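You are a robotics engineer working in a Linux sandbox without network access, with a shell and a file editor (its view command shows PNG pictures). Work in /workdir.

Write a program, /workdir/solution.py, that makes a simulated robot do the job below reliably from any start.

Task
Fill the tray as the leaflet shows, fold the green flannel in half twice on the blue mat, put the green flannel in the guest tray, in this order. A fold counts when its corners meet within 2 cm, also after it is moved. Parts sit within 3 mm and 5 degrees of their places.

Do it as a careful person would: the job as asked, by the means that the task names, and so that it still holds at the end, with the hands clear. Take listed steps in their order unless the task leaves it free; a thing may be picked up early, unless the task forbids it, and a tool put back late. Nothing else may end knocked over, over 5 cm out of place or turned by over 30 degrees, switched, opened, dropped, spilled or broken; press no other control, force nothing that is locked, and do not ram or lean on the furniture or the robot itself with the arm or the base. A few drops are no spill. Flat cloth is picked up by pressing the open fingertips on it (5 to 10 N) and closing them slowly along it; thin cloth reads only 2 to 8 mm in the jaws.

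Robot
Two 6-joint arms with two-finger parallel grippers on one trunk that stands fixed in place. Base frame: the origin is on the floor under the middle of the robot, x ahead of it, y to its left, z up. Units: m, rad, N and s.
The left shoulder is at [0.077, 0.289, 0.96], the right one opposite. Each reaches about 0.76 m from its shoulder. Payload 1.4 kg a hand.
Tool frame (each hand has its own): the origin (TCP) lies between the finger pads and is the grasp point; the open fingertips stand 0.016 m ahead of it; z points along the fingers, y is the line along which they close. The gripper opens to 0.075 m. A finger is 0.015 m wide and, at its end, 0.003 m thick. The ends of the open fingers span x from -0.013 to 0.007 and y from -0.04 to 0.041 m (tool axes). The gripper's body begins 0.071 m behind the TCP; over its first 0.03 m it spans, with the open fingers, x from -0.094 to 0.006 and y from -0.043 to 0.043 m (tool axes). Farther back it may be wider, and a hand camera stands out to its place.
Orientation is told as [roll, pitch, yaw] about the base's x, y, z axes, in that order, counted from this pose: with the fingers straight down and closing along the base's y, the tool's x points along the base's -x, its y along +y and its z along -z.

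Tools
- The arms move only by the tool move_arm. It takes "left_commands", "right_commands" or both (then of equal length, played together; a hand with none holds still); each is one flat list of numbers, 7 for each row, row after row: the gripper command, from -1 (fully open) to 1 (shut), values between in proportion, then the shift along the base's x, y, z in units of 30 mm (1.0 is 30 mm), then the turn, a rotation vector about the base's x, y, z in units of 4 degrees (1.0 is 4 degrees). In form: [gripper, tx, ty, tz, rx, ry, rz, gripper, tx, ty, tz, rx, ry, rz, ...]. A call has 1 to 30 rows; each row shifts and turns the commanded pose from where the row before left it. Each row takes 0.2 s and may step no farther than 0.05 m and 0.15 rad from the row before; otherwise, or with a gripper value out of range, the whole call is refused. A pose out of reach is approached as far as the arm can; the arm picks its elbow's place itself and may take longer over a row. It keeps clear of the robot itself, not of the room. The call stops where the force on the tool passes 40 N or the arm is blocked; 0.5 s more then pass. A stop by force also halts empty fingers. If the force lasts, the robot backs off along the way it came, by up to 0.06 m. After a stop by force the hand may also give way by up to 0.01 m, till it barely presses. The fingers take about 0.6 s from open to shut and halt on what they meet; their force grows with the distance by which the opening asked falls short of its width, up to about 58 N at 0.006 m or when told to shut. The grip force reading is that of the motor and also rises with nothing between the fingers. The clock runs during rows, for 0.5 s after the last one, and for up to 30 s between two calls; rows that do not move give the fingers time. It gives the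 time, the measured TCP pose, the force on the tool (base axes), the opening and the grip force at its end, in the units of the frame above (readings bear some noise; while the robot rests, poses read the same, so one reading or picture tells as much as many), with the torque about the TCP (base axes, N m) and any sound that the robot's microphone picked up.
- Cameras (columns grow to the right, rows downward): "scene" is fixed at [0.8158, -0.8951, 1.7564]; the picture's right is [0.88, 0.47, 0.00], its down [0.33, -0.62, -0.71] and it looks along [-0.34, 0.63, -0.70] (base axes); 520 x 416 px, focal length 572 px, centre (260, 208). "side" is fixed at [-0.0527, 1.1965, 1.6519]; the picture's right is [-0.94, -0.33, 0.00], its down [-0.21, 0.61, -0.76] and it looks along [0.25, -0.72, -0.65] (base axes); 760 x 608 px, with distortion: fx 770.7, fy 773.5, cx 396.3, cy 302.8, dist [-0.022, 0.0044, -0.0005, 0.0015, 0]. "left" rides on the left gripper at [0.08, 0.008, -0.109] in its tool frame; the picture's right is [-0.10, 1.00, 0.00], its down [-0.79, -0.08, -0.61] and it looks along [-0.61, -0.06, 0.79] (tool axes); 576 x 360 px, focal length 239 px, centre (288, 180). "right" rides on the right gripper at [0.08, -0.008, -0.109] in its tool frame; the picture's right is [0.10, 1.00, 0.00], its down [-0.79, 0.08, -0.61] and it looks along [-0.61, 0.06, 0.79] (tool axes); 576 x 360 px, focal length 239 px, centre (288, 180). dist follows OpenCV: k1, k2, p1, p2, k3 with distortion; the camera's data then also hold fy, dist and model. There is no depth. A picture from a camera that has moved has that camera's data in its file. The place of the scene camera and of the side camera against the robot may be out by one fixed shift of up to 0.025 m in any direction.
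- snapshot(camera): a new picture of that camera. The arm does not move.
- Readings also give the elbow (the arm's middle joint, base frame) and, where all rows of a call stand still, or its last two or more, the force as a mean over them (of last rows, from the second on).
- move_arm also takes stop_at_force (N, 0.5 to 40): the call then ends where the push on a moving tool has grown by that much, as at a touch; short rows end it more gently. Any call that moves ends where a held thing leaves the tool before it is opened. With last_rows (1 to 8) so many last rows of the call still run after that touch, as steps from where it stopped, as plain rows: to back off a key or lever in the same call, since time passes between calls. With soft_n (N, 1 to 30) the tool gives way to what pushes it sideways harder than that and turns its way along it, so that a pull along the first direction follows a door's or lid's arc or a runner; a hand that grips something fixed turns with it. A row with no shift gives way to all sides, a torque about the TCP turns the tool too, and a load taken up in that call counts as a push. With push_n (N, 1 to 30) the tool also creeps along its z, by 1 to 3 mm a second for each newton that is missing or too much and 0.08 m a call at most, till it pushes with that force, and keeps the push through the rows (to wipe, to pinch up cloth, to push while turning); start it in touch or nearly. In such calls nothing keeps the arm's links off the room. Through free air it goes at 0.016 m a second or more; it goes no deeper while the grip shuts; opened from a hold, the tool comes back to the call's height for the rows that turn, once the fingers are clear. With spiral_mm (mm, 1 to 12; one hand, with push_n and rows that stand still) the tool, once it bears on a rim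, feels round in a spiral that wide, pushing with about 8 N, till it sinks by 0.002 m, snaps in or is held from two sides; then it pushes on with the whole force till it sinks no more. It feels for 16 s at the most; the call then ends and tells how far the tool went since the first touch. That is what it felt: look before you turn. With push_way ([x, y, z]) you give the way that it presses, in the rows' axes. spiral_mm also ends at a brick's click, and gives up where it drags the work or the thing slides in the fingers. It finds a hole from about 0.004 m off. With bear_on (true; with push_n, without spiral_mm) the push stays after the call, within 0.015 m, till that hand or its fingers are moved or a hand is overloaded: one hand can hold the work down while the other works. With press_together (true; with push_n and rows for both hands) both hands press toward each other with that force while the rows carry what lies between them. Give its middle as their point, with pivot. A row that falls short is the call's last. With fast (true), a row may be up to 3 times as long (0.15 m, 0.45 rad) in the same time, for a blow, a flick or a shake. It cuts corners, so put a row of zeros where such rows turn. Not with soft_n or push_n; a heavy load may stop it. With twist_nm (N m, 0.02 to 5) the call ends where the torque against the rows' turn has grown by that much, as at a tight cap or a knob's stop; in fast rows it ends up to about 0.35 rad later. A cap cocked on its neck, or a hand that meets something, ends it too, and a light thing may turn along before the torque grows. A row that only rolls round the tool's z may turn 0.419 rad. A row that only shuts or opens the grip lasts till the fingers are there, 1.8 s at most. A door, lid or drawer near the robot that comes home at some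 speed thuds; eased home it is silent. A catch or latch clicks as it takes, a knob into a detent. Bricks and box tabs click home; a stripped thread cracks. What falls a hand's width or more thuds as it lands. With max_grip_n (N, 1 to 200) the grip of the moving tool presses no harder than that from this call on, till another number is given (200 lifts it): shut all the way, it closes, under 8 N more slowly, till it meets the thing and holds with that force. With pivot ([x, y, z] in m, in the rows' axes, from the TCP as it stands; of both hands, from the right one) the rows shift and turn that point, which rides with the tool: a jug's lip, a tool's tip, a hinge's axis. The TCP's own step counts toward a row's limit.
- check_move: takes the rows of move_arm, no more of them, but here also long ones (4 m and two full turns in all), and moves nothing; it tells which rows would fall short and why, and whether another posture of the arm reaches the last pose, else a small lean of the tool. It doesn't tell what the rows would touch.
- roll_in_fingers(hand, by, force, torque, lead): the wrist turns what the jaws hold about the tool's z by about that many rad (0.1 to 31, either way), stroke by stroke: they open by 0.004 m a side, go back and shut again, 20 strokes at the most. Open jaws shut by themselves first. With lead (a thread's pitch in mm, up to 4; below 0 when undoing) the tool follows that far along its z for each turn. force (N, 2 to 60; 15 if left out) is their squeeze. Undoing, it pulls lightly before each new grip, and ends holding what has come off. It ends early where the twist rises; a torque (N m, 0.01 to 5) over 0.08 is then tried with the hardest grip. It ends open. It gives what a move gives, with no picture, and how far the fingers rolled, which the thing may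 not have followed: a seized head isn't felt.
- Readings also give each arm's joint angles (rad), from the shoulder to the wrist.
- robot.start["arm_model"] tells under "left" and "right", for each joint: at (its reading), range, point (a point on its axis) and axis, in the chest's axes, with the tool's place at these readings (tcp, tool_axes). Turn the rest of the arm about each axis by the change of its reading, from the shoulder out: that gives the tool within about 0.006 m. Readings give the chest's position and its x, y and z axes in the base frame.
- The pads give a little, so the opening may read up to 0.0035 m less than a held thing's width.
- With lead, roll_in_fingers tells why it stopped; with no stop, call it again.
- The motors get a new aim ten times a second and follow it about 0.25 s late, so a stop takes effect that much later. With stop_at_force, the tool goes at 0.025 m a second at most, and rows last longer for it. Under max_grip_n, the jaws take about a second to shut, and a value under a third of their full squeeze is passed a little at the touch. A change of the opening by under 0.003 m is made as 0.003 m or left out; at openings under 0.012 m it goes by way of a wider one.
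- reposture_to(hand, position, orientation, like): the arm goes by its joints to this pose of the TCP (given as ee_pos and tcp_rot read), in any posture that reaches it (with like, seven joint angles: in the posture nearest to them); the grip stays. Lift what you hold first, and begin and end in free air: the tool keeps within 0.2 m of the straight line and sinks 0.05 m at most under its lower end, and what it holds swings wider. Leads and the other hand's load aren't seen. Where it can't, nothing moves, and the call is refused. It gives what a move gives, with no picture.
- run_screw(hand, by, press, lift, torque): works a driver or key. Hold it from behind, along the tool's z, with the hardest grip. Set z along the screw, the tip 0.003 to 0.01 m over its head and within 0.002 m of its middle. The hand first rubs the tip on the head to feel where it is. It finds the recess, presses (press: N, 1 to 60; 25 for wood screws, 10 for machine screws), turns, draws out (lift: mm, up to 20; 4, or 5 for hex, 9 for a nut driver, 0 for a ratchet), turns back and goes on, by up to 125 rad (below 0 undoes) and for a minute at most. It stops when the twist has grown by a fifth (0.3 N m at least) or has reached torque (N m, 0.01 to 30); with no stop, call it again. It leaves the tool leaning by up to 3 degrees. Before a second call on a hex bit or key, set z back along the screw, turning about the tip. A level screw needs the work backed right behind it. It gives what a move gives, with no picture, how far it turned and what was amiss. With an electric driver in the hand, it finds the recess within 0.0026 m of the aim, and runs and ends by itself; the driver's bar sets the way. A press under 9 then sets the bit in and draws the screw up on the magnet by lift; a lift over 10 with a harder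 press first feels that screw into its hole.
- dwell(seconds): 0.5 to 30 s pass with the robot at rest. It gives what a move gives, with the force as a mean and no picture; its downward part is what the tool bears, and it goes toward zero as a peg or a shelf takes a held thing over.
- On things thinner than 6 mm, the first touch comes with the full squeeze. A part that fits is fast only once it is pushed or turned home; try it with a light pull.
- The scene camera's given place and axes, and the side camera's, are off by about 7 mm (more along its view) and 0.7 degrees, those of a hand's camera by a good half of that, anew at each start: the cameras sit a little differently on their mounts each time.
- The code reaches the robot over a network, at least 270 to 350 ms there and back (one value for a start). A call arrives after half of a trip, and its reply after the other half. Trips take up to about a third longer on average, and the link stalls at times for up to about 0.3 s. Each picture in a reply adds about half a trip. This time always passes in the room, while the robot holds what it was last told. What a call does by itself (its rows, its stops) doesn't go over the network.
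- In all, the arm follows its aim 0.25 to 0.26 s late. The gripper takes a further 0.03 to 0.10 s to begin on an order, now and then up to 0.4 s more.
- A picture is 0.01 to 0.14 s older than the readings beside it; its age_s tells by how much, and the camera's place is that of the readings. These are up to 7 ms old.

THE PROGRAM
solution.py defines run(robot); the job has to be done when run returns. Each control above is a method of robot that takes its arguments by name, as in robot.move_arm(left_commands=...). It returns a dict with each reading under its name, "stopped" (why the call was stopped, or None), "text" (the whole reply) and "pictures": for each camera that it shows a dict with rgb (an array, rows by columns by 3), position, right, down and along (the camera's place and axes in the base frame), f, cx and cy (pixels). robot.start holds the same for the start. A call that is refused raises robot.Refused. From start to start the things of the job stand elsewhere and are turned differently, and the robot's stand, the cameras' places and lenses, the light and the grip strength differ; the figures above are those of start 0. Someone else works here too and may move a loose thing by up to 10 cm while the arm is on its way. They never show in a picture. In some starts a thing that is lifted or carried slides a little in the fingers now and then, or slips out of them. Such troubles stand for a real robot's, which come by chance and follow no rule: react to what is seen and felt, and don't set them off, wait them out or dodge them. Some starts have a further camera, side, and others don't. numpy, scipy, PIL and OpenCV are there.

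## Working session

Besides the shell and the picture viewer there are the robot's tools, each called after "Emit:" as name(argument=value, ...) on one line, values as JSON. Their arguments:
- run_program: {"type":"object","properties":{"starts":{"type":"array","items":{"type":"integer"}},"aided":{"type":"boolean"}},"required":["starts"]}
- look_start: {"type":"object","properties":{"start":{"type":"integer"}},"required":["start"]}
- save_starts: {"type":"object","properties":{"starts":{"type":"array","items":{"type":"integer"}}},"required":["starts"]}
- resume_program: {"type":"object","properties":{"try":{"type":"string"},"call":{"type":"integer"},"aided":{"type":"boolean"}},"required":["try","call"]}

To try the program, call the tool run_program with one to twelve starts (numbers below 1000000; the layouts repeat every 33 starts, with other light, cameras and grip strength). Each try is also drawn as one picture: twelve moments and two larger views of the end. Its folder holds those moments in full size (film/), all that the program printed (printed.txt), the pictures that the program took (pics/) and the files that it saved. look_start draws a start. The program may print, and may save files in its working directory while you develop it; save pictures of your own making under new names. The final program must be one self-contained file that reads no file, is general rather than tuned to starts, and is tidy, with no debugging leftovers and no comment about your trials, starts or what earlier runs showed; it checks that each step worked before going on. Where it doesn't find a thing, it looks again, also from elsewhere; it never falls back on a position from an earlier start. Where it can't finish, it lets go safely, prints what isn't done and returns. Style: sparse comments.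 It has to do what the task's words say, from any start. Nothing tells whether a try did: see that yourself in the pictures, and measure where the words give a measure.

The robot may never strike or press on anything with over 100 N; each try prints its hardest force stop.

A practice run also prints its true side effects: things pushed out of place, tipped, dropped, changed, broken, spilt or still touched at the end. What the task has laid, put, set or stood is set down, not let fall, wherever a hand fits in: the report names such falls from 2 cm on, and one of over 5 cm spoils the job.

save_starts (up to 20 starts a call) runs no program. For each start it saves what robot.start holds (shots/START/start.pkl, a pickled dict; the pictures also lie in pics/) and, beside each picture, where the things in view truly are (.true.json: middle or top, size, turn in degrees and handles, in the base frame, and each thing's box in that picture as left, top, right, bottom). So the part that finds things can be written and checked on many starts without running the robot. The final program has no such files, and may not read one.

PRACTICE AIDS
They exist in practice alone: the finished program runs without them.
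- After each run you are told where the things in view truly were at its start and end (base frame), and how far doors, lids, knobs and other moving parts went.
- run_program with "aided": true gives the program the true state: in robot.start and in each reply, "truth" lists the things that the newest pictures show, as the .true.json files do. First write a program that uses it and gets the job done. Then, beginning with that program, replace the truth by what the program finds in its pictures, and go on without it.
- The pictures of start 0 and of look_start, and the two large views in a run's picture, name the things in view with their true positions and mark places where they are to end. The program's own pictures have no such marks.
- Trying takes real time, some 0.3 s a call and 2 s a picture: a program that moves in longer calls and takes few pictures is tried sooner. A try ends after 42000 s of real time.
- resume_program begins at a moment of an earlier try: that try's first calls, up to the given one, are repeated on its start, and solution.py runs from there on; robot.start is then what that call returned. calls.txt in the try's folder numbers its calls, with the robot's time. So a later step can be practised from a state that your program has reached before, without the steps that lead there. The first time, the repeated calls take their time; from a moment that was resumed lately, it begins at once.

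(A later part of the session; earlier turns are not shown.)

```bash
cd /workdir; ls; cat fin.sh; cat mk.sh; tail -5 net/p.log; ps aux | grep python | head; wc -l src/*.py
```

```text
__pycache__
fin.sh
mk.sh
net
pics
runs
shots
solution.py
src
src_v1
src_v10
src_v11
src_v2
src_v3
src_v4
src_v5
src_v6
src_v7
src_v8
src_v9
start0
tools
twin
v
#!/bin/bash
# the final build: no hooks, no note() lines
cd /workdir; for n in kin cam world rig setup parts plan fill outline judge cloth main weights; do grep -v -E '^\s*note\(' src/$n.py; done > ${1:-solution.py}; python3 -m py_compile ${1:-solution.py} && wc -l ${1:-solution.py}
#!/bin/bash
# usage: mk.sh part part ... (after the core)
cd /workdir; f=""; for n in kin cam world rig "$@"; do f="$f src/$n.py"; done; cat $f > solution.py; python3 -m py_compile solution.py && wc -l solution.py
agent     6697  0.0  0.0   4320  2688 ?        S    20:11   0:00 grep python
   135 src/cam.py
   665 src/cloth.py
    58 src/dev.py
   423 src/fill.py
    70 src/judge.py
   246 src/kin.py
    54 src/main.py
   148 src/outline.py
    38 src/p1.py
    32 src/p2.py
   354 src/parts.py
   189 src/plan.py
    25 src/q0.py
     5 src/q1.py
    20 src/q2.py
    13 src/q3.py
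   372 src/rig.py
    30 src/setup.py
   368 src/weights.py
   278 src/world.py
    16 src/x1.py
    40 src/x2.py
   180 src/x3.py
    18 src/x3b.py
    42 src/x4.py
    25 src/x5.py
    21 src/x6.py
    24 src/x7.py
    45 src/x_base.py
    62 src/y0.py
    43 src/y1.py
    23 src/y2.py
    34 src/y3.py
    35 src/z0.py
    42 src/z1.py
   154 src/z10.py
    49 src/z11.py
    61 src/z12.py
    43 src/z13.py
    20 src/z2.py
    25 src/z3.py
    40 src/z4.py
    45 src/z5.py
   147 src/z6.py
    24 src/z7.py
    61 src/z8.py
    65 src/z9.py
  4907 total
```

```bash
cd /workdir; cat src/cloth.py
```

```text
# ---------------------------------------------------------------- handling the flannel

ACROSS = np.pi / 2
AHEAD, LEFT = np.array([1.0, 0.0]), np.array([0.0, 1.0])
TRAIL_WAY = towards(0.9)
LEAST_LEAN = {'left': 0.0, 'right': 0.35}
SLIDE = 0.007
# What the shut jaws read at the least on a ridge of two layers, and of three.
TWO_LAYERS, THREE_LAYERS = 0.0071, 0.0098
# The packet, trailed by a point off its middle, lands turned by this much.
SKEW = -0.14
MEET = 0.02


def off_the_plate(pose):
    """The pose, tipped about its fingertips till its camera keeps clear of the robot's base plate."""
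    for tilt in np.arange(0, 0.31, 0.02):
        tipped = tip_pose(tip_of(pose), ry(tilt) @ pose[1])
        if robot_distance(carry(tipped, [0.085, 0, -0.117])) > 0.047:
            break
    return tipped


def sides_of(quad):
    return norm(np.roll(quad, -1, 0) - quad)


class Flannel:
    def __init__(self, rig):
        self.rig = rig
        self.left, self.right = rig.arms['left'], rig.arms['right']
        self.mat_corner = rig.world.mat[:2] - MAT_HALF
        self.station = self.choose_station()
        self.folds = 0
        self.loose = None
        self.tried = []
        self.tuck = np.zeros(2)
        self.chances = {'mat': 0.0, 'bay': 0.0}

    def choose_station(self):
        """Where the near right corner is to lie: well on the mat, yet within the right arm's reach."""
        for share in np.linspace(1, 0, 11):
            roomy = np.maximum(self.mat_corner + [0.06, 0.052], [0.295, 0.15])
            tight = np.maximum(self.mat_corner + [0.02, 0.012], [0.295, 0.1])
            spot = tight + share * (roomy - tight)
            if self.pinch_pose(self.right, spot + 0.03, ACROSS, most=0.62):
                break
        return spot

    def floor(self, xy):
        return float(floor_at(xy, self.rig.world.tray))

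    def level(self, xy, heading):
        """Whether a pinch there stays on the table or on the floor of the bay."""
        spots = xy + np.array(list(itertools.product((-0.01, 0.01), np.linspace(-0.032, 0.032, 9)))) @ rz(heading)[:2, :2].T
        floors = floor_at(spots, self.rig.world.tray)
        return floors.min() == floors.max() < TABLE + TRAY_HIGH and spots[:, 0].min() > self.mat_corner[0] - 0.02

    def pinch_pose(self, arm, xy, heading, top=0.005, most=0.77, roll=0.0, width=0.06):
        if not self.level(xy, heading):
            return None
        tip = at(xy - SLIDE * towards(heading) * (arm is self.right), self.floor(xy) + top)
        pose = arm.leaning(off_the_plate(tip_pose(tip, rz(heading) @ rx(-roll) @ DOWN)), heading, most, 0.06, LEAST_LEAN[arm.hand])
        if not pose or not arm.reaches(shifted(pose, 0.03 * UP), 0.02) or robot_distance(carry(pose, [0.085, 0, -0.117])) < 0.045:
            return None
        alone = arm is self.right and not self.holds(self.left)
        return pose if self.rig.clearance(arm, [arm.joints_for(shifted(pose, 0.006 * UP))], width, floor=0, alone=alone) > 0.003 else None

    def pinch_along(self, arm, xy, way, top=0.005, stray=1.5):
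        """A pose that closes as nearly along that way as the arm can, or None."""
        for off in sorted(np.linspace(-stray, stray, 17), key=abs):
            for heading in sorted(wrap(bearing(way) + off + np.array([ACROSS, -ACROSS])), key=lambda h: abs(wrap(h - 1.0))):
                pose = self.pinch_pose(arm, xy, heading, top)
                if pose:
                    return pose
        return None

    def hold(self, arm, tip, heading, toward=None):
        for back in np.arange(0, 1, 0.05) * np.sign(heading - facing(arm.hand, tip)):
            pose = arm.leaning(off_the_plate(tip_pose(tip, tool_rot(heading - back, 0))), toward, least=LEAST_LEAN[arm.hand])
            if pose:
                return pose
        raise Trouble(f'the {arm.hand} arm cannot hold the flannel there')

    def rolled(self, arm, tip, heading, roll):
        """A pose that tilts the pinched ridge about its own length."""
        for lean in np.arange(LEAST_LEAN[arm.hand], 1.2, 0.025):
            pose = tip_pose(tip, rz(heading) @ rx(-roll) @ ry(-lean) @ DOWN)
            if arm.reaches(pose, 0.04):
                return pose
        raise Trouble(f'the {arm.hand} arm cannot hold the flannel there')

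    def has_room(self, arm, poses, opening=None, margin=0.002):
        return self.rig.clearance(arm, list(map(arm.joints_for, poses)), opening, TABLE - 0.008 - margin, alone=True) > margin

    def glide(self, paths, pace, **options):
        for arm, poses in paths.items():
            if not self.has_room(arm, poses):
                raise Trouble(f'the {arm.hand} hand has no room')
        return self.rig.follow({arm.hand: poses for arm, poses in paths.items()}, pace, **options)

    def back_off(self, paths, pace):
        """Draw the open fingers out along these paths, a little higher or less far where room is short, then rise."""
        def roomy(arm, pose):
            return next((p for p in (shifted(pose, z * UP) for z in np.arange(0, 0.017, 0.004)) if self.has_room(arm, [p])), None)

        paths = {arm: [roomy(arm, pose) for pose in poses] + [None] for arm, poses in paths.items()}
        count = min([pose is None for pose in poses].index(True) for poses in paths.values())
        if count:
            self.glide({arm: poses[:count] for arm, poses in paths.items()}, pace)
        self.rise(*paths)

    @staticmethod
    def holds(arm):
        return arm.grip > 0.99 and 0.0007 < arm.opening < 0.035

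    def check_hold(self, *arms):
        if not all(map(self.holds, arms)):
            raise Trouble('the flannel is not in the fingers')

    def hover(self, arm, pose, width):
        if pose is None:
            raise Trouble(f'the {arm.hand} hand cannot pinch the flannel where it lies')
        if arm is self.right:
            self.make_way()
        if not self.rig.travel(arm, arm.leaning(shifted(pose, 0.07 * UP)) or pose, opening=width):
            raise Trouble(f'the {arm.hand} hand was stopped on its way')

    def pinch(self, poses, force=7.0, shift=np.zeros(3)):
        """From hovering, press the open fingertips on the cloth and close them slowly."""
        rig = self.rig
        if not rig.follow({arm.hand: [shifted(pose, 0.03 * UP), shifted(pose, 0.014 * UP)] for arm, pose in poses.items()}, 0.02):
            raise Trouble('the fingers were stopped above the flannel')
        presses = {arm: 0.7 * at(pose[0] - arm.pose[0], 0) - (0.003 + force * arm.give(pose)) * UP for arm, pose in poses.items()}
        rig.follow({arm.hand: [shifted(pose, presses[arm])] for arm, pose in poses.items()}, 0.01, rest=1)
        if not self.jaws(poses, 0, 10, shift):
            self.jaws(poses, 0, 1)
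        rig.follow({arm.hand: [shifted(pose, shift + 0.012 * UP)] for arm, pose in poses.items()}, 0.02)
        self.check_hold(*poses)

    def take(self, arm, pose, width=0.058, **options):
        self.hover(arm, pose, width)
        self.pinch({arm: pose}, **options)

    def jaws(self, arms, width, rows, shift=np.zeros(3)):
        return self.rig.send({arm.hand: [shifted(arm.aim, shift * (k + 1) / rows) for k in range(rows)] for arm in arms},
                             {arm.hand: 1 - 2 * np.linspace(arm.opening, width, rows + 1)[1:].clip(0, JAW) / JAW for arm in arms})

    def move(self, tips, headings=None, pace=0.03, toward=None, **options):
        """Take the fingertips through these points, leaning as little as they may; headings are those at the end."""
        chains = {arm: np.array([tip_of(arm.aimed())] + list(points)) for arm, points in tips.items()}
        counts = np.maximum(1, np.ceil(np.max([norm(np.diff(c, axis=0)) for c in chains.values()], 0) / 0.03)).astype(int)
        paths = {}
        for arm, points in chains.items():
            R = arm.aimed()[1]
            upright = turn(cross(R[:, 2], -UP) * np.arccos(min(-R[2, 2], 1)) / max(norm(R[:2, 2]), 1e-9)) @ R
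            first = bearing(-upright[:, 0])
            steps = [a + (b - a) * (k + 1) / n for a, b, n in zip(points, points[1:], counts) for k in range(n)]
            turns = np.linspace(first, (headings or {}).get(arm, first), len(steps) + 1)[1:]
            off = turn_vec(R @ self.hold(arm, points[0], first, toward)[1].T)
            paths[arm] = []
            for k, (tip, heading) in enumerate(zip(steps, turns)):
                pose = self.hold(arm, tip, heading, toward)
                eased = tip_pose(tip, turn(off * max(0, 1 - (k + 1) / 4)) @ pose[1])
                paths[arm].append(eased if arm.reaches(eased, 0.01) else pose)
        return self.glide(paths, pace, **options)

    def carry(self, tips, *arguments, **options):
        arrived = self.move(tips, *arguments, **options)
        self.check_hold(*tips)
        if not arrived:
            raise Trouble('the hands were stopped with the flannel')

    def let_go(self, *arms, width=0.05):
        self.jaws(arms, width, 4)
        self.rise(*arms)

    def rise(self, *arms):
        self.rig.follow({arm.hand: [arm.leaning(shifted(arm.aimed(), 0.07 * UP), margin=0.0) or arm.aimed()] for arm in arms}, 0.025)

    def overlook(self, y, ahead=0.0, heading=ACROSS):
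        for more in np.arange(0, 0.2, 0.04):
            with contextlib.suppress(Trouble):
                pose = self.hold(self.left, [max(self.mat_corner[0] + 0.08 + ahead, 0.3), y + more, TABLE + 0.26], heading)
                if self.rig.clearance(self.left, [self.left.joints_for(pose)], JAW) > 0.015:
                    return self.rig.travel(self.left, pose, opening=JAW)
        return False

    def make_way(self):
        """Take the empty left hand out of the right one's part of the mat."""
        if not self.holds(self.left) and tip_of(self.left.aimed())[1] < self.station[1] + 0.24:
            self.overlook(self.station[1] + 0.3)

    def survey(self, height=0.005, rows=(0.25, 0.11), more=False):
        """The flannel's outline; with more, it is looked at from further places if part of it is out of sight."""
        def from_above(*place):
            self.overlook(*place)
            return self.rig.look(self.left)

        views = [from_above(self.station[1] + y) for y in rows] + [from_above(self.station[1] + rows[-1], -0.04, 0.0)]
        outline = Outline(self.rig.world, views, height)
        for y, ahead in ((0.0, 0.06), (0.4, 0.06), (-0.15, 0.0)):
            if more and (not outline.found or outline.hidden.mean() > 0.03):
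                views.append(from_above(self.mat_corner[1] + y, ahead))
                outline = Outline(self.rig.world, views, height)
        if not outline.found:
            raise Trouble('the flannel is not to be seen')
        return outline

    def both(self, path, span, headings=None, origin=None, **options):
        """Carry both hands side by side; the path gives how far ahead of the station and how high."""
        x, y = self.station + [0, 0.03] if origin is None else origin
        self.carry({arm: [[x + ahead, y + aside, TABLE + z] for ahead, z in path]
                    for arm, aside in ((self.right, 0), (self.left, span))}, headings, **options)

    # ---- spreading

    def pick(self, corners, top_layer=False, most=JAW):
        """Pinch the first of these places that the left hand gets hold of; of too many layers, the top one."""
        left, misses = self.left, 0
        for corner in corners:
            rim = self.pinch_along(left, corner.tip + (0.022 if corner.square else 0.016) * corner.inward, corner.inward)
            inner = self.pinch_along(left, corner.tip + 0.052 * corner.inward, corner.inward, 0.002 + 0.006 * 2 ** self.folds, 0.8)
            tries = [(rim, most if inner else JAW, {}), (inner, JAW, dict(force=5.0, shift=0.012 * UP)), (rim, JAW, dict(force=9.0))]
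            for pose, widest, options in tries[top_layer:] if inner or not top_layer else []:
                if pose is None:
                    continue
                self.hover(left, pose, 0.058)
                with contextlib.suppress(Trouble):
                    self.pinch({left: pose}, **options)
                note('picked top' if pose is inner else 'picked', self, corner.tip - self.station, corner.square)
                if self.holds(left) and left.opening < widest:
                    return
                misses += not self.holds(left)
                self.let_go(left, width=0.058)
            if misses > 3:
                break
        raise Trouble('the left hand gets no hold of the flannel')

    def lay_tail(self, start):
        """Let the flannel hang from the left hand, set its lowest part down there and draw it out."""
        left = self.left
        tip = tip_of(left.aimed())
        way = towards(np.arccos(min((self.rig.world.mat[0] + 0.155 - start[0]) / 0.39, TRAIL_WAY[0])))
        path = [at(start + along * way, TABLE + z) for along, z in ((0.0, 0.43), (0.01, 0.385), (0.36, 0.06), (0.39, 0.025))]
        self.carry({left: [tip + 0.08 * UP, at((tip + path[0]) / 2, TABLE + 0.38), path[0]]}, {left: bearing(way) - ACROSS}, pace=0.04, rest=2)
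        self.folds, self.loose = 0, None
        self.carry({left: path[1:]})

    def see_tail(self):
        """The places to pinch at the end of what the left hand has drawn out, the outermost first."""
        views, grips = [], []
        for along in (0.05, 0.15):
            with contextlib.suppress(Trouble):
                views.append(self.rig.inspect(self.right, at(self.station + along * TRAIL_WAY, TABLE), 0.28))
            outline = Outline(self.rig.world, views, near=self.station)
            if outline.found:
                end = Corner(outline, (outline.points @ TRAIL_WAY).argmin())
                grips = [c for c in outline.grips(lambda spot: -spot @ TRAIL_WAY) if (c.tip - end.tip) @ TRAIL_WAY < 0.025] or [end]
                if end.seen:
                    break
        if not grips:
            raise Trouble('the flannel is not to be seen')
        return grips

    def take_tail(self, outline):
        """Trail the flannel by one end after another, till the right hand can take a single corner at the other end."""
        left, right = self.left, self.right

        def merit(spot):
            if self.loose is not None:
                return -2 * norm(spot - self.loose)
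            return norm(spot - outline.centre) - 0.1 * sum(norm(spot - other) < 0.05 for other in self.tried[-3:])

        grips = outline.grips(merit)
        self.tried += [c.tip for c in grips[:1]]
        for attempt in range(5):
            self.pick(grips, self.folds > 0, TWO_LAYERS if attempt else THREE_LAYERS)
            start = self.station
            for _ in range(3):
                self.lay_tail(start)
                grips = self.see_tail()
                tail = grips[0]
                long = norm(tip_of(left.pose)[:2] - tail.tip) > 0.33 - 0.01 * attempt
                pose = tail.seen and self.pinch_along(right, tail.tip + 0.022 * tail.inward, tail.inward)
                note('kite', self, norm(tip_of(left.pose)[:2] - tail.tip), tail.tip - self.station, tail.square, bool(pose))
< truncated lines 289-393 >
...es) > 0.007:
            raise Trouble('a corner is doubled')

    def laid_corners(self, spots, within):
        """Each hand's camera finds the corner that lies below its own."""
        corners = [Outline(self.rig.world, [self.rig.look(arm)], near=spot).corner_near(spot, AHEAD + side * LEFT, within)
                   for arm, spot, side in zip((self.right, self.left), spots, (1, -1))]
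        note('laid', self, [c and c.tip for c in corners])
        if None in corners or abs(norm(corners[0].tip - corners[1].tip) - SHEET) > 0.015:
            return None
        return np.array([c.tip for c in corners])

    def fold_once(self, corners):
        """Lift the near edge, lay the far half down first, and bring the held corners back onto the others."""
        self.take_near_corners(corners)
        arms, span = (self.right, self.left), SHEET - 0.028
        origin = np.array([max(self.mat_corner[0] + 0.035, 0.316), self.station[1] + 0.025])
        self.both([(0.08, 0.12)], span, dict.fromkeys(arms, ACROSS), origin)
        nearest, skewed = max(self.mat_corner[0] + 0.005, 0.31), 0
        while True:
            self.lay(span, 0.285, origin)
            for path in ([(0.17, 0.11), (0.1, 0.095)], [(0.135, 0.1)]):
                self.both(path, span, None, origin, pace=0.025)
                below = self.laid_corners(origin + [[0.015, -0.015], [0.015, span + 0.014]], 0.07)
                if below is not None:
                    break
            if below is None or abs(below[0, 0] - below[1, 0]) > 0.05:
                skewed += 1
            elif below[0, 0] < nearest:
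                origin = origin + (nearest - below[0, 0] + 0.012) * AHEAD
                skewed += 0.4
            else:
                break
            if skewed >= 2:
                raise Trouble('the lower half does not lie flat')
        along = unit(below[1] - below[0])
        ahead = -left_of(along)
        deeper = 0.4 * np.clip(below[:, 0] - origin[0] - 0.012, -0.02, 0.025)
        spots = below + np.outer([0.023, 0.038] + deeper, ahead) + np.outer([0.001, -0.012], along)
        sags = np.zeros((2, 3))

        def paths(*path):
            return {arm: [self.rolled(arm, at(spot + more * ahead, TABLE + z) - sag, bearing(along), 0.55) for more, z in path]
                    for arm, spot, sag in zip(arms, spots, sags)}

        self.glide(paths((0.02, 0.055), (0.012, 0.04)), 0.015)
        sags = np.array([tip_of(arm.pose) - tip_of(arm.aimed()) for arm in arms]).clip(-0.008, 0.008)
        self.glide(paths((0, 0.02)), 0.015)
        self.check_hold(*arms)
        note('down', self, [tip_of(arm.pose) - at(spot, TABLE) for arm, spot in zip(arms, spots)], sags)
        self.folds, self.loose = 1, below[1]
        self.jaws(arms, 0.022, 4)
        self.back_off(paths((-0.022, 0.025), (-0.035, 0.028), (-0.04, 0.046)), 0.015)

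    def fold_again(self, quad):
        """Turn the strip's left end over onto its right end."""
        left, rig = self.left, self.rig
        ahead = unit(quad[1] - quad[0] + quad[2] - quad[3])
        along = unit(quad[0] - quad[3])
        heading = bearing(left_of(along))
        spot, scoop = quad[3] + 0.07 * unit(quad[2] - quad[3]) + 0.026 * along, at(0.032 * along, 0)
        for again in (True, False):
            self.take(left, self.pinch_pose(left, spot, heading, roll=0.2, width=0.072), 0.072, shift=scoop)
            note('end taken', self)
            if left.opening > TWO_LAYERS - 0.0004 or not again:
                break
            self.jaws([left], 0.072, 6, -scoop)
            self.rise(left)

        def poses(origin, path, eased=0.0):
            return [self.rolled(left, at(origin + y * along, TABLE + z), heading, eased - roll) for y, z, roll in path]

        self.glide({left: poses(spot, ((0.032, 0.025, 0), (0.042, 0.065, 0.2), (0.08, 0.1, 0.5)))}, 0.02)
        self.check_hold(left)
        view = rig.inspect(self.right, at(quad[0] + 0.03 * ahead, TABLE), 0.25)
        rig.park(self.right)
        corner = self.follow_corner(view, quad[0], -along, ahead)
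        draws = layer_corners([view], corner, unit(ahead - along), TABLE, 1)
        self.tuck = 0.85 * np.median((draws[:, -1] - draws[:, 0])[:, :2] @ ahead) * ahead
        note('still corner', self, corner, corner - quad[0], self.tuck)
        end = corner + (0.063 + min(norm(self.tuck) / 2, 0.01)) * left_of(along) - 0.036 * along
        for eased in np.arange(0, 0.41, 0.08):
            down = poses(end, ((-0.107, 0.115, 0.8), (-0.052, 0.095, 1.0), (-0.012, 0.06, 1.05), (0, 0.036, 1.05)), eased)
            away = poses(end, ((0.028, 0.036, 0.95), (0.045, 0.04 + 0.015 * eased, 0.9), (0.062, 0.045 + 0.03 * eased, 0.85), (0.07, 0.11, 0.5)), eased)
            if self.has_room(left, down + away, 0.035, 0.007):
                break
        self.glide({left: down}, 0.018)
        self.check_hold(left)
        note('down2', self, tip_of(left.pose) - at(end, TABLE), eased)
        self.folds, self.loose = 2, corner
        self.jaws([left], 0.035, 4)
        self.back_off({left: away}, 0.012)

    def follow_corner(self, view, corner, along, ahead):
        """Where the two edges that met near this corner meet now."""
        outline = Outline(self.rig.world, [view], 0.008, near=corner)
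        points = outline.points - corner if outline.found else np.zeros((0, 2))
        u, v = points @ along, points @ ahead
        ends, sides = u[(u < 0.04) & (v > 0.015) & (v < 0.06)], v[(v < 0.03) & (u > 0.03) & (u < 0.08)]
        if min(len(ends), len(sides)) < 10:
            raise Trouble('the strip has shifted')
        return corner + np.median(ends) * along + np.median(sides) * ahead

    def lay_out(self, afresh):
        """The two near corners of the flannel once it lies open; with afresh, it is spread even if it seems to."""
        outline, handed = self.survey(0.005 + 0.005 * self.folds, more=True), False
        while self.rig.time_left > 0:
            ends = None if afresh or self.folds else outline.near_edge()
            note('SURVEY', self, ends and [c.tip - self.station for c in ends], outline.area / SHEET ** 2)
            if ends and self.corner_pinch(self.right, ends[0]):
                return ends
            if ends and not handed:
                self.hand_over(ends[0])
                outline, handed = self.survey(more=True), True
            else:
                outline, afresh, handed = self.spread(outline), False, False
                if self.loose is None and not outline.near_edge():
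                    outline = self.survey(more=True)
        raise Trouble('the flannel does not come to lie open')

    def fold_twice(self, afresh):
        self.chances = {'mat': 0.0, 'bay': 0.0}
        self.fold_once(self.lay_out(afresh))
        self.rig.park(self.right)
        quad = self.survey(0.008).quad()
        note('strip', self, quad - self.station)
        if np.abs(sides_of(quad) - SHEET * np.array([0.5, 1, 0.5, 1])).max() > 0.035:
            raise Trouble('the first fold is askew')
        self.fold_again(quad)
        return self.find_packet(quad[0] + 0.08)

    # ---- moving the folded flannel

    def in_bay(self, xy):
        return self.floor(xy) > TABLE

    def find_packet(self, centre):
        """Its corners, counterclockwise from the one where the flannel's four corners lie."""
        outline = self.survey(self.floor(centre) - TABLE + 0.014, (centre[1] - self.station[1] - 0.05,))
        quad = np.roll(outline.quad(), self.in_bay(centre), 0)
        self.loose = quad[0]
        if np.abs(sides_of(quad) - SHEET / 2 - 0.005).max() > 0.04:
            raise Trouble('the flannel is not folded square')
        return quad

    def move_packet(self, quad, to_bay):
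        """Lift the packet by the edge beside its loose corners, and trail it onto the mat or into the bay."""
        left, tray = self.left, self.rig.world.tray
        if to_bay:
            centre, yaw = carry(flat_pose(tray), at(BAY + [0.002, -0.005], 0))[:2], tray[2] - ACROSS - SKEW
        else:
            centre, yaw = np.maximum(self.station + [0.1, 0.12], [0.4, 0]), -SKEW
        ahead = unit(quad[1] - quad[0] + quad[2] - quad[3])
        rim, heading = quad[0] + 0.045 * unit(quad[3] - quad[0]), bearing(left_of(ahead))
        for spare, roll in ((0.0115, 0.2), (0.008, 0.15), (0.005, 0.1)):
            width = JAW - 0.0115 + spare
            spot = rim + (width / 2 - spare) * ahead
            pose = self.pinch_pose(left, spot, heading, 0.011, roll=roll, width=width)
            if pose:
                break
        self.take(left, pose, width, force=8.0, shift=at((width / 2 - 0.0075) * ahead, 0))
        note('packet taken', self, spare)
        lift = [at(spot + x * ahead, self.floor(spot) + z) for x, z in ((0.03, 0.045), (0.06, 0.12), (0.08, 0.19))]
        path = ((0.094, 0.19), (0.094, 0.135), (0.051, 0.115), (0.001, 0.065), (-0.014, 0.04), (-0.024, 0.052))
        points = carry((at(centre, self.floor(centre)), rz(yaw)), [(x, -0.033, z) for x, z in path])
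        self.tuck, self.chances['bay'] = np.zeros(2), 0.0
        self.carry({left: lift}, pace=0.02)
        if to_bay != self.in_bay(spot):
            clear_of_parts = [min(lift[-1][0], points[0, 0]), max(lift[-1][1], points[0, 1]), TABLE + 0.2]
            self.carry({left: [clear_of_parts]}, {left: min(heading, yaw + ACROSS)}, pace=0.025)
        self.carry({left: points[:1]}, {left: yaw + ACROSS}, pace=0.025, rest=2)
        note('over bay', self)
        self.loose = centre + 0.11 * towards(yaw - 0.75 * np.pi)
        self.carry({left: points[1:]}, pace=0.015)
        self.let_go(left, width=0.06)
        self.rig.world.tray_may_move(0.001)
        return self.find_packet(centre)

    # ---- checking

    def peek(self, arm, target, heading, tilt):
        """A close look from that side, as slanting as the arm allows up to that tilt; None if there is none."""
        for slant, distance in itertools.product(np.arange(tilt, max(tilt - 0.5, 0) - 0.01, -0.15), (0.17, 0.2, 0.24)):
            ray = at(np.sin(slant) * towards(heading), -np.cos(slant))
            for lean, swerve in itertools.product(np.arange(0, 1.1, 0.1), (0, 0.5, -0.5, 1.0, -1.0)):
                z = tool_rot(facing(arm.hand, target) + swerve, lean)[:, 2]
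                if not 0.15 < np.arccos(z @ ray) < 0.9:
                    continue
                x = -unit(ray - (ray @ z) * z)
                R = np.column_stack([x, cross(z, x), z])
                pose = target - distance * ray - R @ [0.08, 0.008 * SIDE[arm.hand], -0.109], R
                if arm.reaches(pose, 0.05) and tip_of(pose)[2] > TABLE + 0.065 and self.rig.clearance(arm, [arm.joints_for(pose)], JAW) > 0.022:
                    with contextlib.suppress(Trouble):
                        if self.rig.travel(arm, pose, JAW):
                            return self.rig.look(arm)
        return None

    def judge(self, quad):
        """The widest gap between the loose corners and the chance that they meet, from close looks from above and both sides."""
        inward, floor = unit(quad[2] - quad[0]), self.floor(quad.mean(0))
        angles, views = [(0, 0.15), (0.7, 0.9), (0, 0.9), (-0.7, 0.9)], []
        for arm in (self.left, self.right) if floor > TABLE else (self.right, self.left):
            if arm is self.right:
                self.make_way()
            views += filter(None, [self.peek(arm, at(quad[0], floor + 0.012), bearing(inward) + off, tilt) for off, tilt in angles])
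            if arm is self.right:
                self.rig.park(arm)
            if len(views) > 2:
                break
        if len(views) < 2:
            raise Trouble('the corners cannot be seen')
        draws = layer_corners(views[-4:], quad[0], inward, floor, 2)
        # A wave in the bottom layer shortens a side and draws that corner out of sight, under the next one.
        bottom, second = draws.mean(0)[:2]
        plain = norm(second - bottom) > 0.003 and bottom[2] < floor + 0.0053 and sides_of(quad).min() > SHEET / 2 - 0.006
        # The second layer's corner may be hidden too; it was in sight before the second fold.
        spots = np.concatenate([draws[..., :2], draws[:, :1, :2] + self.tuck], 1)
        gaps = norm(spots[:, :, None] - spots[:, None]).max((1, 2))
        note('judged', self, quad, views, spots, '%s d%.1f z%.1f s%.0f' % ('plain' if plain else 'DOUBT', norm(second - bottom) * 1e3, (bottom[2] - floor) * 1e3, sides_of(quad).min() * 1e3))
        return np.median(gaps), (gaps < MEET).mean() * (1.0 if plain else 0.6)

    def fits_bay(self, quad):
        return np.abs(carry(invert(flat_pose(self.rig.world.tray)), np.c_[quad, np.zeros(4)])[:, :2] - BAY).max() < BAY_HALF + 0.008

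    def neaten(self, quad, limits):
        """Lift and lay the packet again while its corners nearly meet; gives it, and whether they were seen to meet."""
        in_bay = self.in_bay(quad.mean(0))
        while True:
            widest, chance = self.judge(quad)
            if in_bay:
                chance = self.chances['bay'] = chance * self.fits_bay(quad)
            else:
                before = self.chances['mat']
                chance = self.chances['mat'] = max(chance, before + 0.7 * chance * (1 - before))
            # The less time there is to fold it anew, the less sure it has to be.
            met = chance >= (0.9 if in_bay else 0.8) * (1 - np.exp(-max(self.rig.time_left - 500, 0) / 1200))
            if met or widest > next(limits, 0):
                return quad, met
            quad = self.move_packet(quad, in_bay)

    def stow(self, quad):
        """Get the corners to meet on the mat, then in the bay; if they will not, the packet is left on the mat."""
        limits = iter((0.035, 0.023, 0.022, 0.021, 0.021))
        for _ in range(2):
            if not self.in_bay(quad.mean(0)):
                quad, met = self.neaten(quad, limits)
                if not met:
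                    return False
                quad = self.move_packet(quad, True)
            quad, met = self.neaten(quad, limits)
            if met:
                return True
            quad, self.chances['mat'] = self.move_packet(quad, False), 0.0
        return False

    def fold_and_stow(self):
        troubles = 0
        while self.rig.time_left > 0 and troubles < 25:
            try:
                if troubles == 1 and self.folds == 2:
                    quad = self.find_packet(self.survey(0.014, more=True).centre)
                else:
                    quad, troubles = self.fold_twice(troubles % 3 == 2), 0
                if self.stow(quad):
                    return True
                troubles = 0
            except Exception as trouble:
                print(f'Flannel: {trouble}; trying again.')
                note('TROUBLE', self, trouble)
                troubles += 1
                with contextlib.suppress(Trouble):
                    self.recover()
        return False
```

```bash
cd /workdir; sed -n 286,396p src/cloth.py
```

```text
                long = norm(tip_of(left.pose)[:2] - tail.tip) > 0.33 - 0.01 * attempt
                pose = tail.seen and self.pinch_along(right, tail.tip + 0.022 * tail.inward, tail.inward)
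                note('kite', self, norm(tip_of(left.pose)[:2] - tail.tip), tail.tip - self.station, tail.square, bool(pose))
                if pose or not long and self.level(tail.tip, 0.0):
                    break
                self.rig.park(right)
                start = np.maximum(start + np.clip(self.station - tail.tip, -0.08, 0.08), self.station - 0.05)
            if pose and long:
                self.carry({left: [tip_of(left.aimed()) - at(0.04 * TRAIL_WAY, 0)]})
                self.take(right, pose)
                note('corner taken', self)
                if right.opening < 0.0074:
                    return
                self.let_go(right)
            self.rig.park(right)
            self.let_go(left)
        raise Trouble('no corner of the flannel came free')

    def lay(self, span, hang, origin=None):
        """Let the cloth hang from both hands, then draw it onto the mat so that its lowest part stays behind."""
        start, headings = -0.075, {self.left: ACROSS + 0.2, self.right: ACROSS - 0.4}
        self.both([(0.08, 0.22), (0.08, 0.325), (start, 0.32)], span, headings, origin, rest=3)
        note('stretched', self, span, tip_of(self.left.pose)[1] - tip_of(self.right.pose)[1])
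        self.folds, self.loose = 0, None
        self.both([(start, hang + 0.012), (start + 0.03, hang - 0.008), (0.07, hang - 0.026)], span, None, origin, pace=0.025)
        self.both([(0.19, hang - 0.15)], span, dict.fromkeys(headings, ACROSS), origin, pace=0.025)

    def trail(self, span):
        self.lay(span, 0.26)
        self.put_down(self.left)

    def put_down(self, arm):
        if arm is self.right:
            self.make_way()
        x, y, _ = tip_of(arm.aimed())
        for ahead in np.arange(0.08 if arm is self.left else 0.04, -0.12, -0.02):
            with contextlib.suppress(Trouble):
                if self.has_room(arm, [self.hold(arm, [x + ahead, y, TABLE + 0.016], ACROSS)]):
                    break
        self.carry({arm: [[x + ahead, y, TABLE + 0.022]]}, {arm: ACROSS})
        self.let_go(arm)

    def spread(self, outline):
        """Trail the flannel by two opposite corners, then change the left hand over to the corner between them and trail it again."""
        right = self.right
        self.take_tail(outline)
        for span in (0.275, 0.228):
            self.trail(span)
            outline = self.survey()
            note('trailed', self, bool(outline.near_edge()), outline.area / SHEET ** 2)
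            grips = [c for c in outline.grips(lambda spot: -spot[0]) if norm(at(c.tip, TABLE) - tip_of(right.pose)) > 0.15]
            if outline.near_edge() or span < 0.25:
                break
            self.pick(grips, most=TWO_LAYERS + 0.0007)
        self.put_down(right)
        self.rig.park(right)
        self.loose = grips[0].tip if grips and grips[0].square else None
        return outline

    def recover(self):
        """Lay down whatever is held, on the mat, and clear the hands."""
        left, right = self.left, self.right
        with contextlib.suppress(Trouble):
            if self.holds(left) and self.holds(right):
                self.trail(np.clip(norm(tip_of(left.pose) - tip_of(right.pose)), 0.21, 0.27))
        with contextlib.suppress(Trouble):
            if self.holds(left) and not self.holds(right) and tip_of(left.pose)[2] > TABLE + 0.035:
                self.free_hand(right)
                self.rig.park(right)
                self.lay_tail(self.station)
        for arm in (left, right):
            for spot in self.station + np.array([[0.12, 0.06], [0.05, 0.04], [0.0, 0.02]]) + 0.2 * LEFT * (arm is left):
                with contextlib.suppress(Trouble):
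                    if self.holds(arm) and tip_of(arm.pose)[2] > TABLE + 0.035:
                        self.make_way()
                        self.carry({arm: [at(spot, TABLE + 0.025)]})
            self.free_hand(arm)
        self.rig.park(right)

    def free_hand(self, arm):
        if arm.grip > -0.3 or tip_of(arm.pose)[2] < TABLE + 0.06:
            self.let_go(arm)

    # ---- folding

    def corner_pinch(self, arm, corner):
        """A pinch at a near corner that closes across the near edge."""
        ahead, inward = (corner.first, corner.second) if arm is self.right else (corner.second, corner.first)
        return self.pinch_along(arm, corner.tip + 0.018 * ahead + 0.013 * inward, -left_of(inward) * SIDE[arm.hand], stray=0.4)

    def hand_over(self, corner):
        """Pull a corner to where the right hand reaches it."""
        self.pick([corner])
        tip = tip_of(self.left.aimed())
        self.carry({self.left: [at(spot, TABLE + z) for spot, z in ((tip, 0.04), (self.station + 0.025, 0.04), (self.station + 0.03, 0.016))]})
        self.let_go(self.left)

    def take_near_corners(self, corners):
        corners = {self.left: corners[1], self.right: corners[0]}
        poses = {arm: self.corner_pinch(arm, corner) for arm, corner in corners.items()}
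        for arm, pose in poses.items():
            self.hover(arm, all(poses.values()) and pose or None, 0.055)
        for arm, rough in corners.items():
            corner = Outline(self.rig.world, [self.rig.look(arm)], near=rough.tip).corner_near(rough.tip, rough.inward, 0.02)
            poses[arm] = corner and self.corner_pinch(arm, corner) or poses[arm]
        self.pinch(poses)
        note('near taken', self)
        if max(arm.opening for arm in poses) > 0.007:
            raise Trouble('a corner is doubled')

    def laid_corners(self, spots, within):
```

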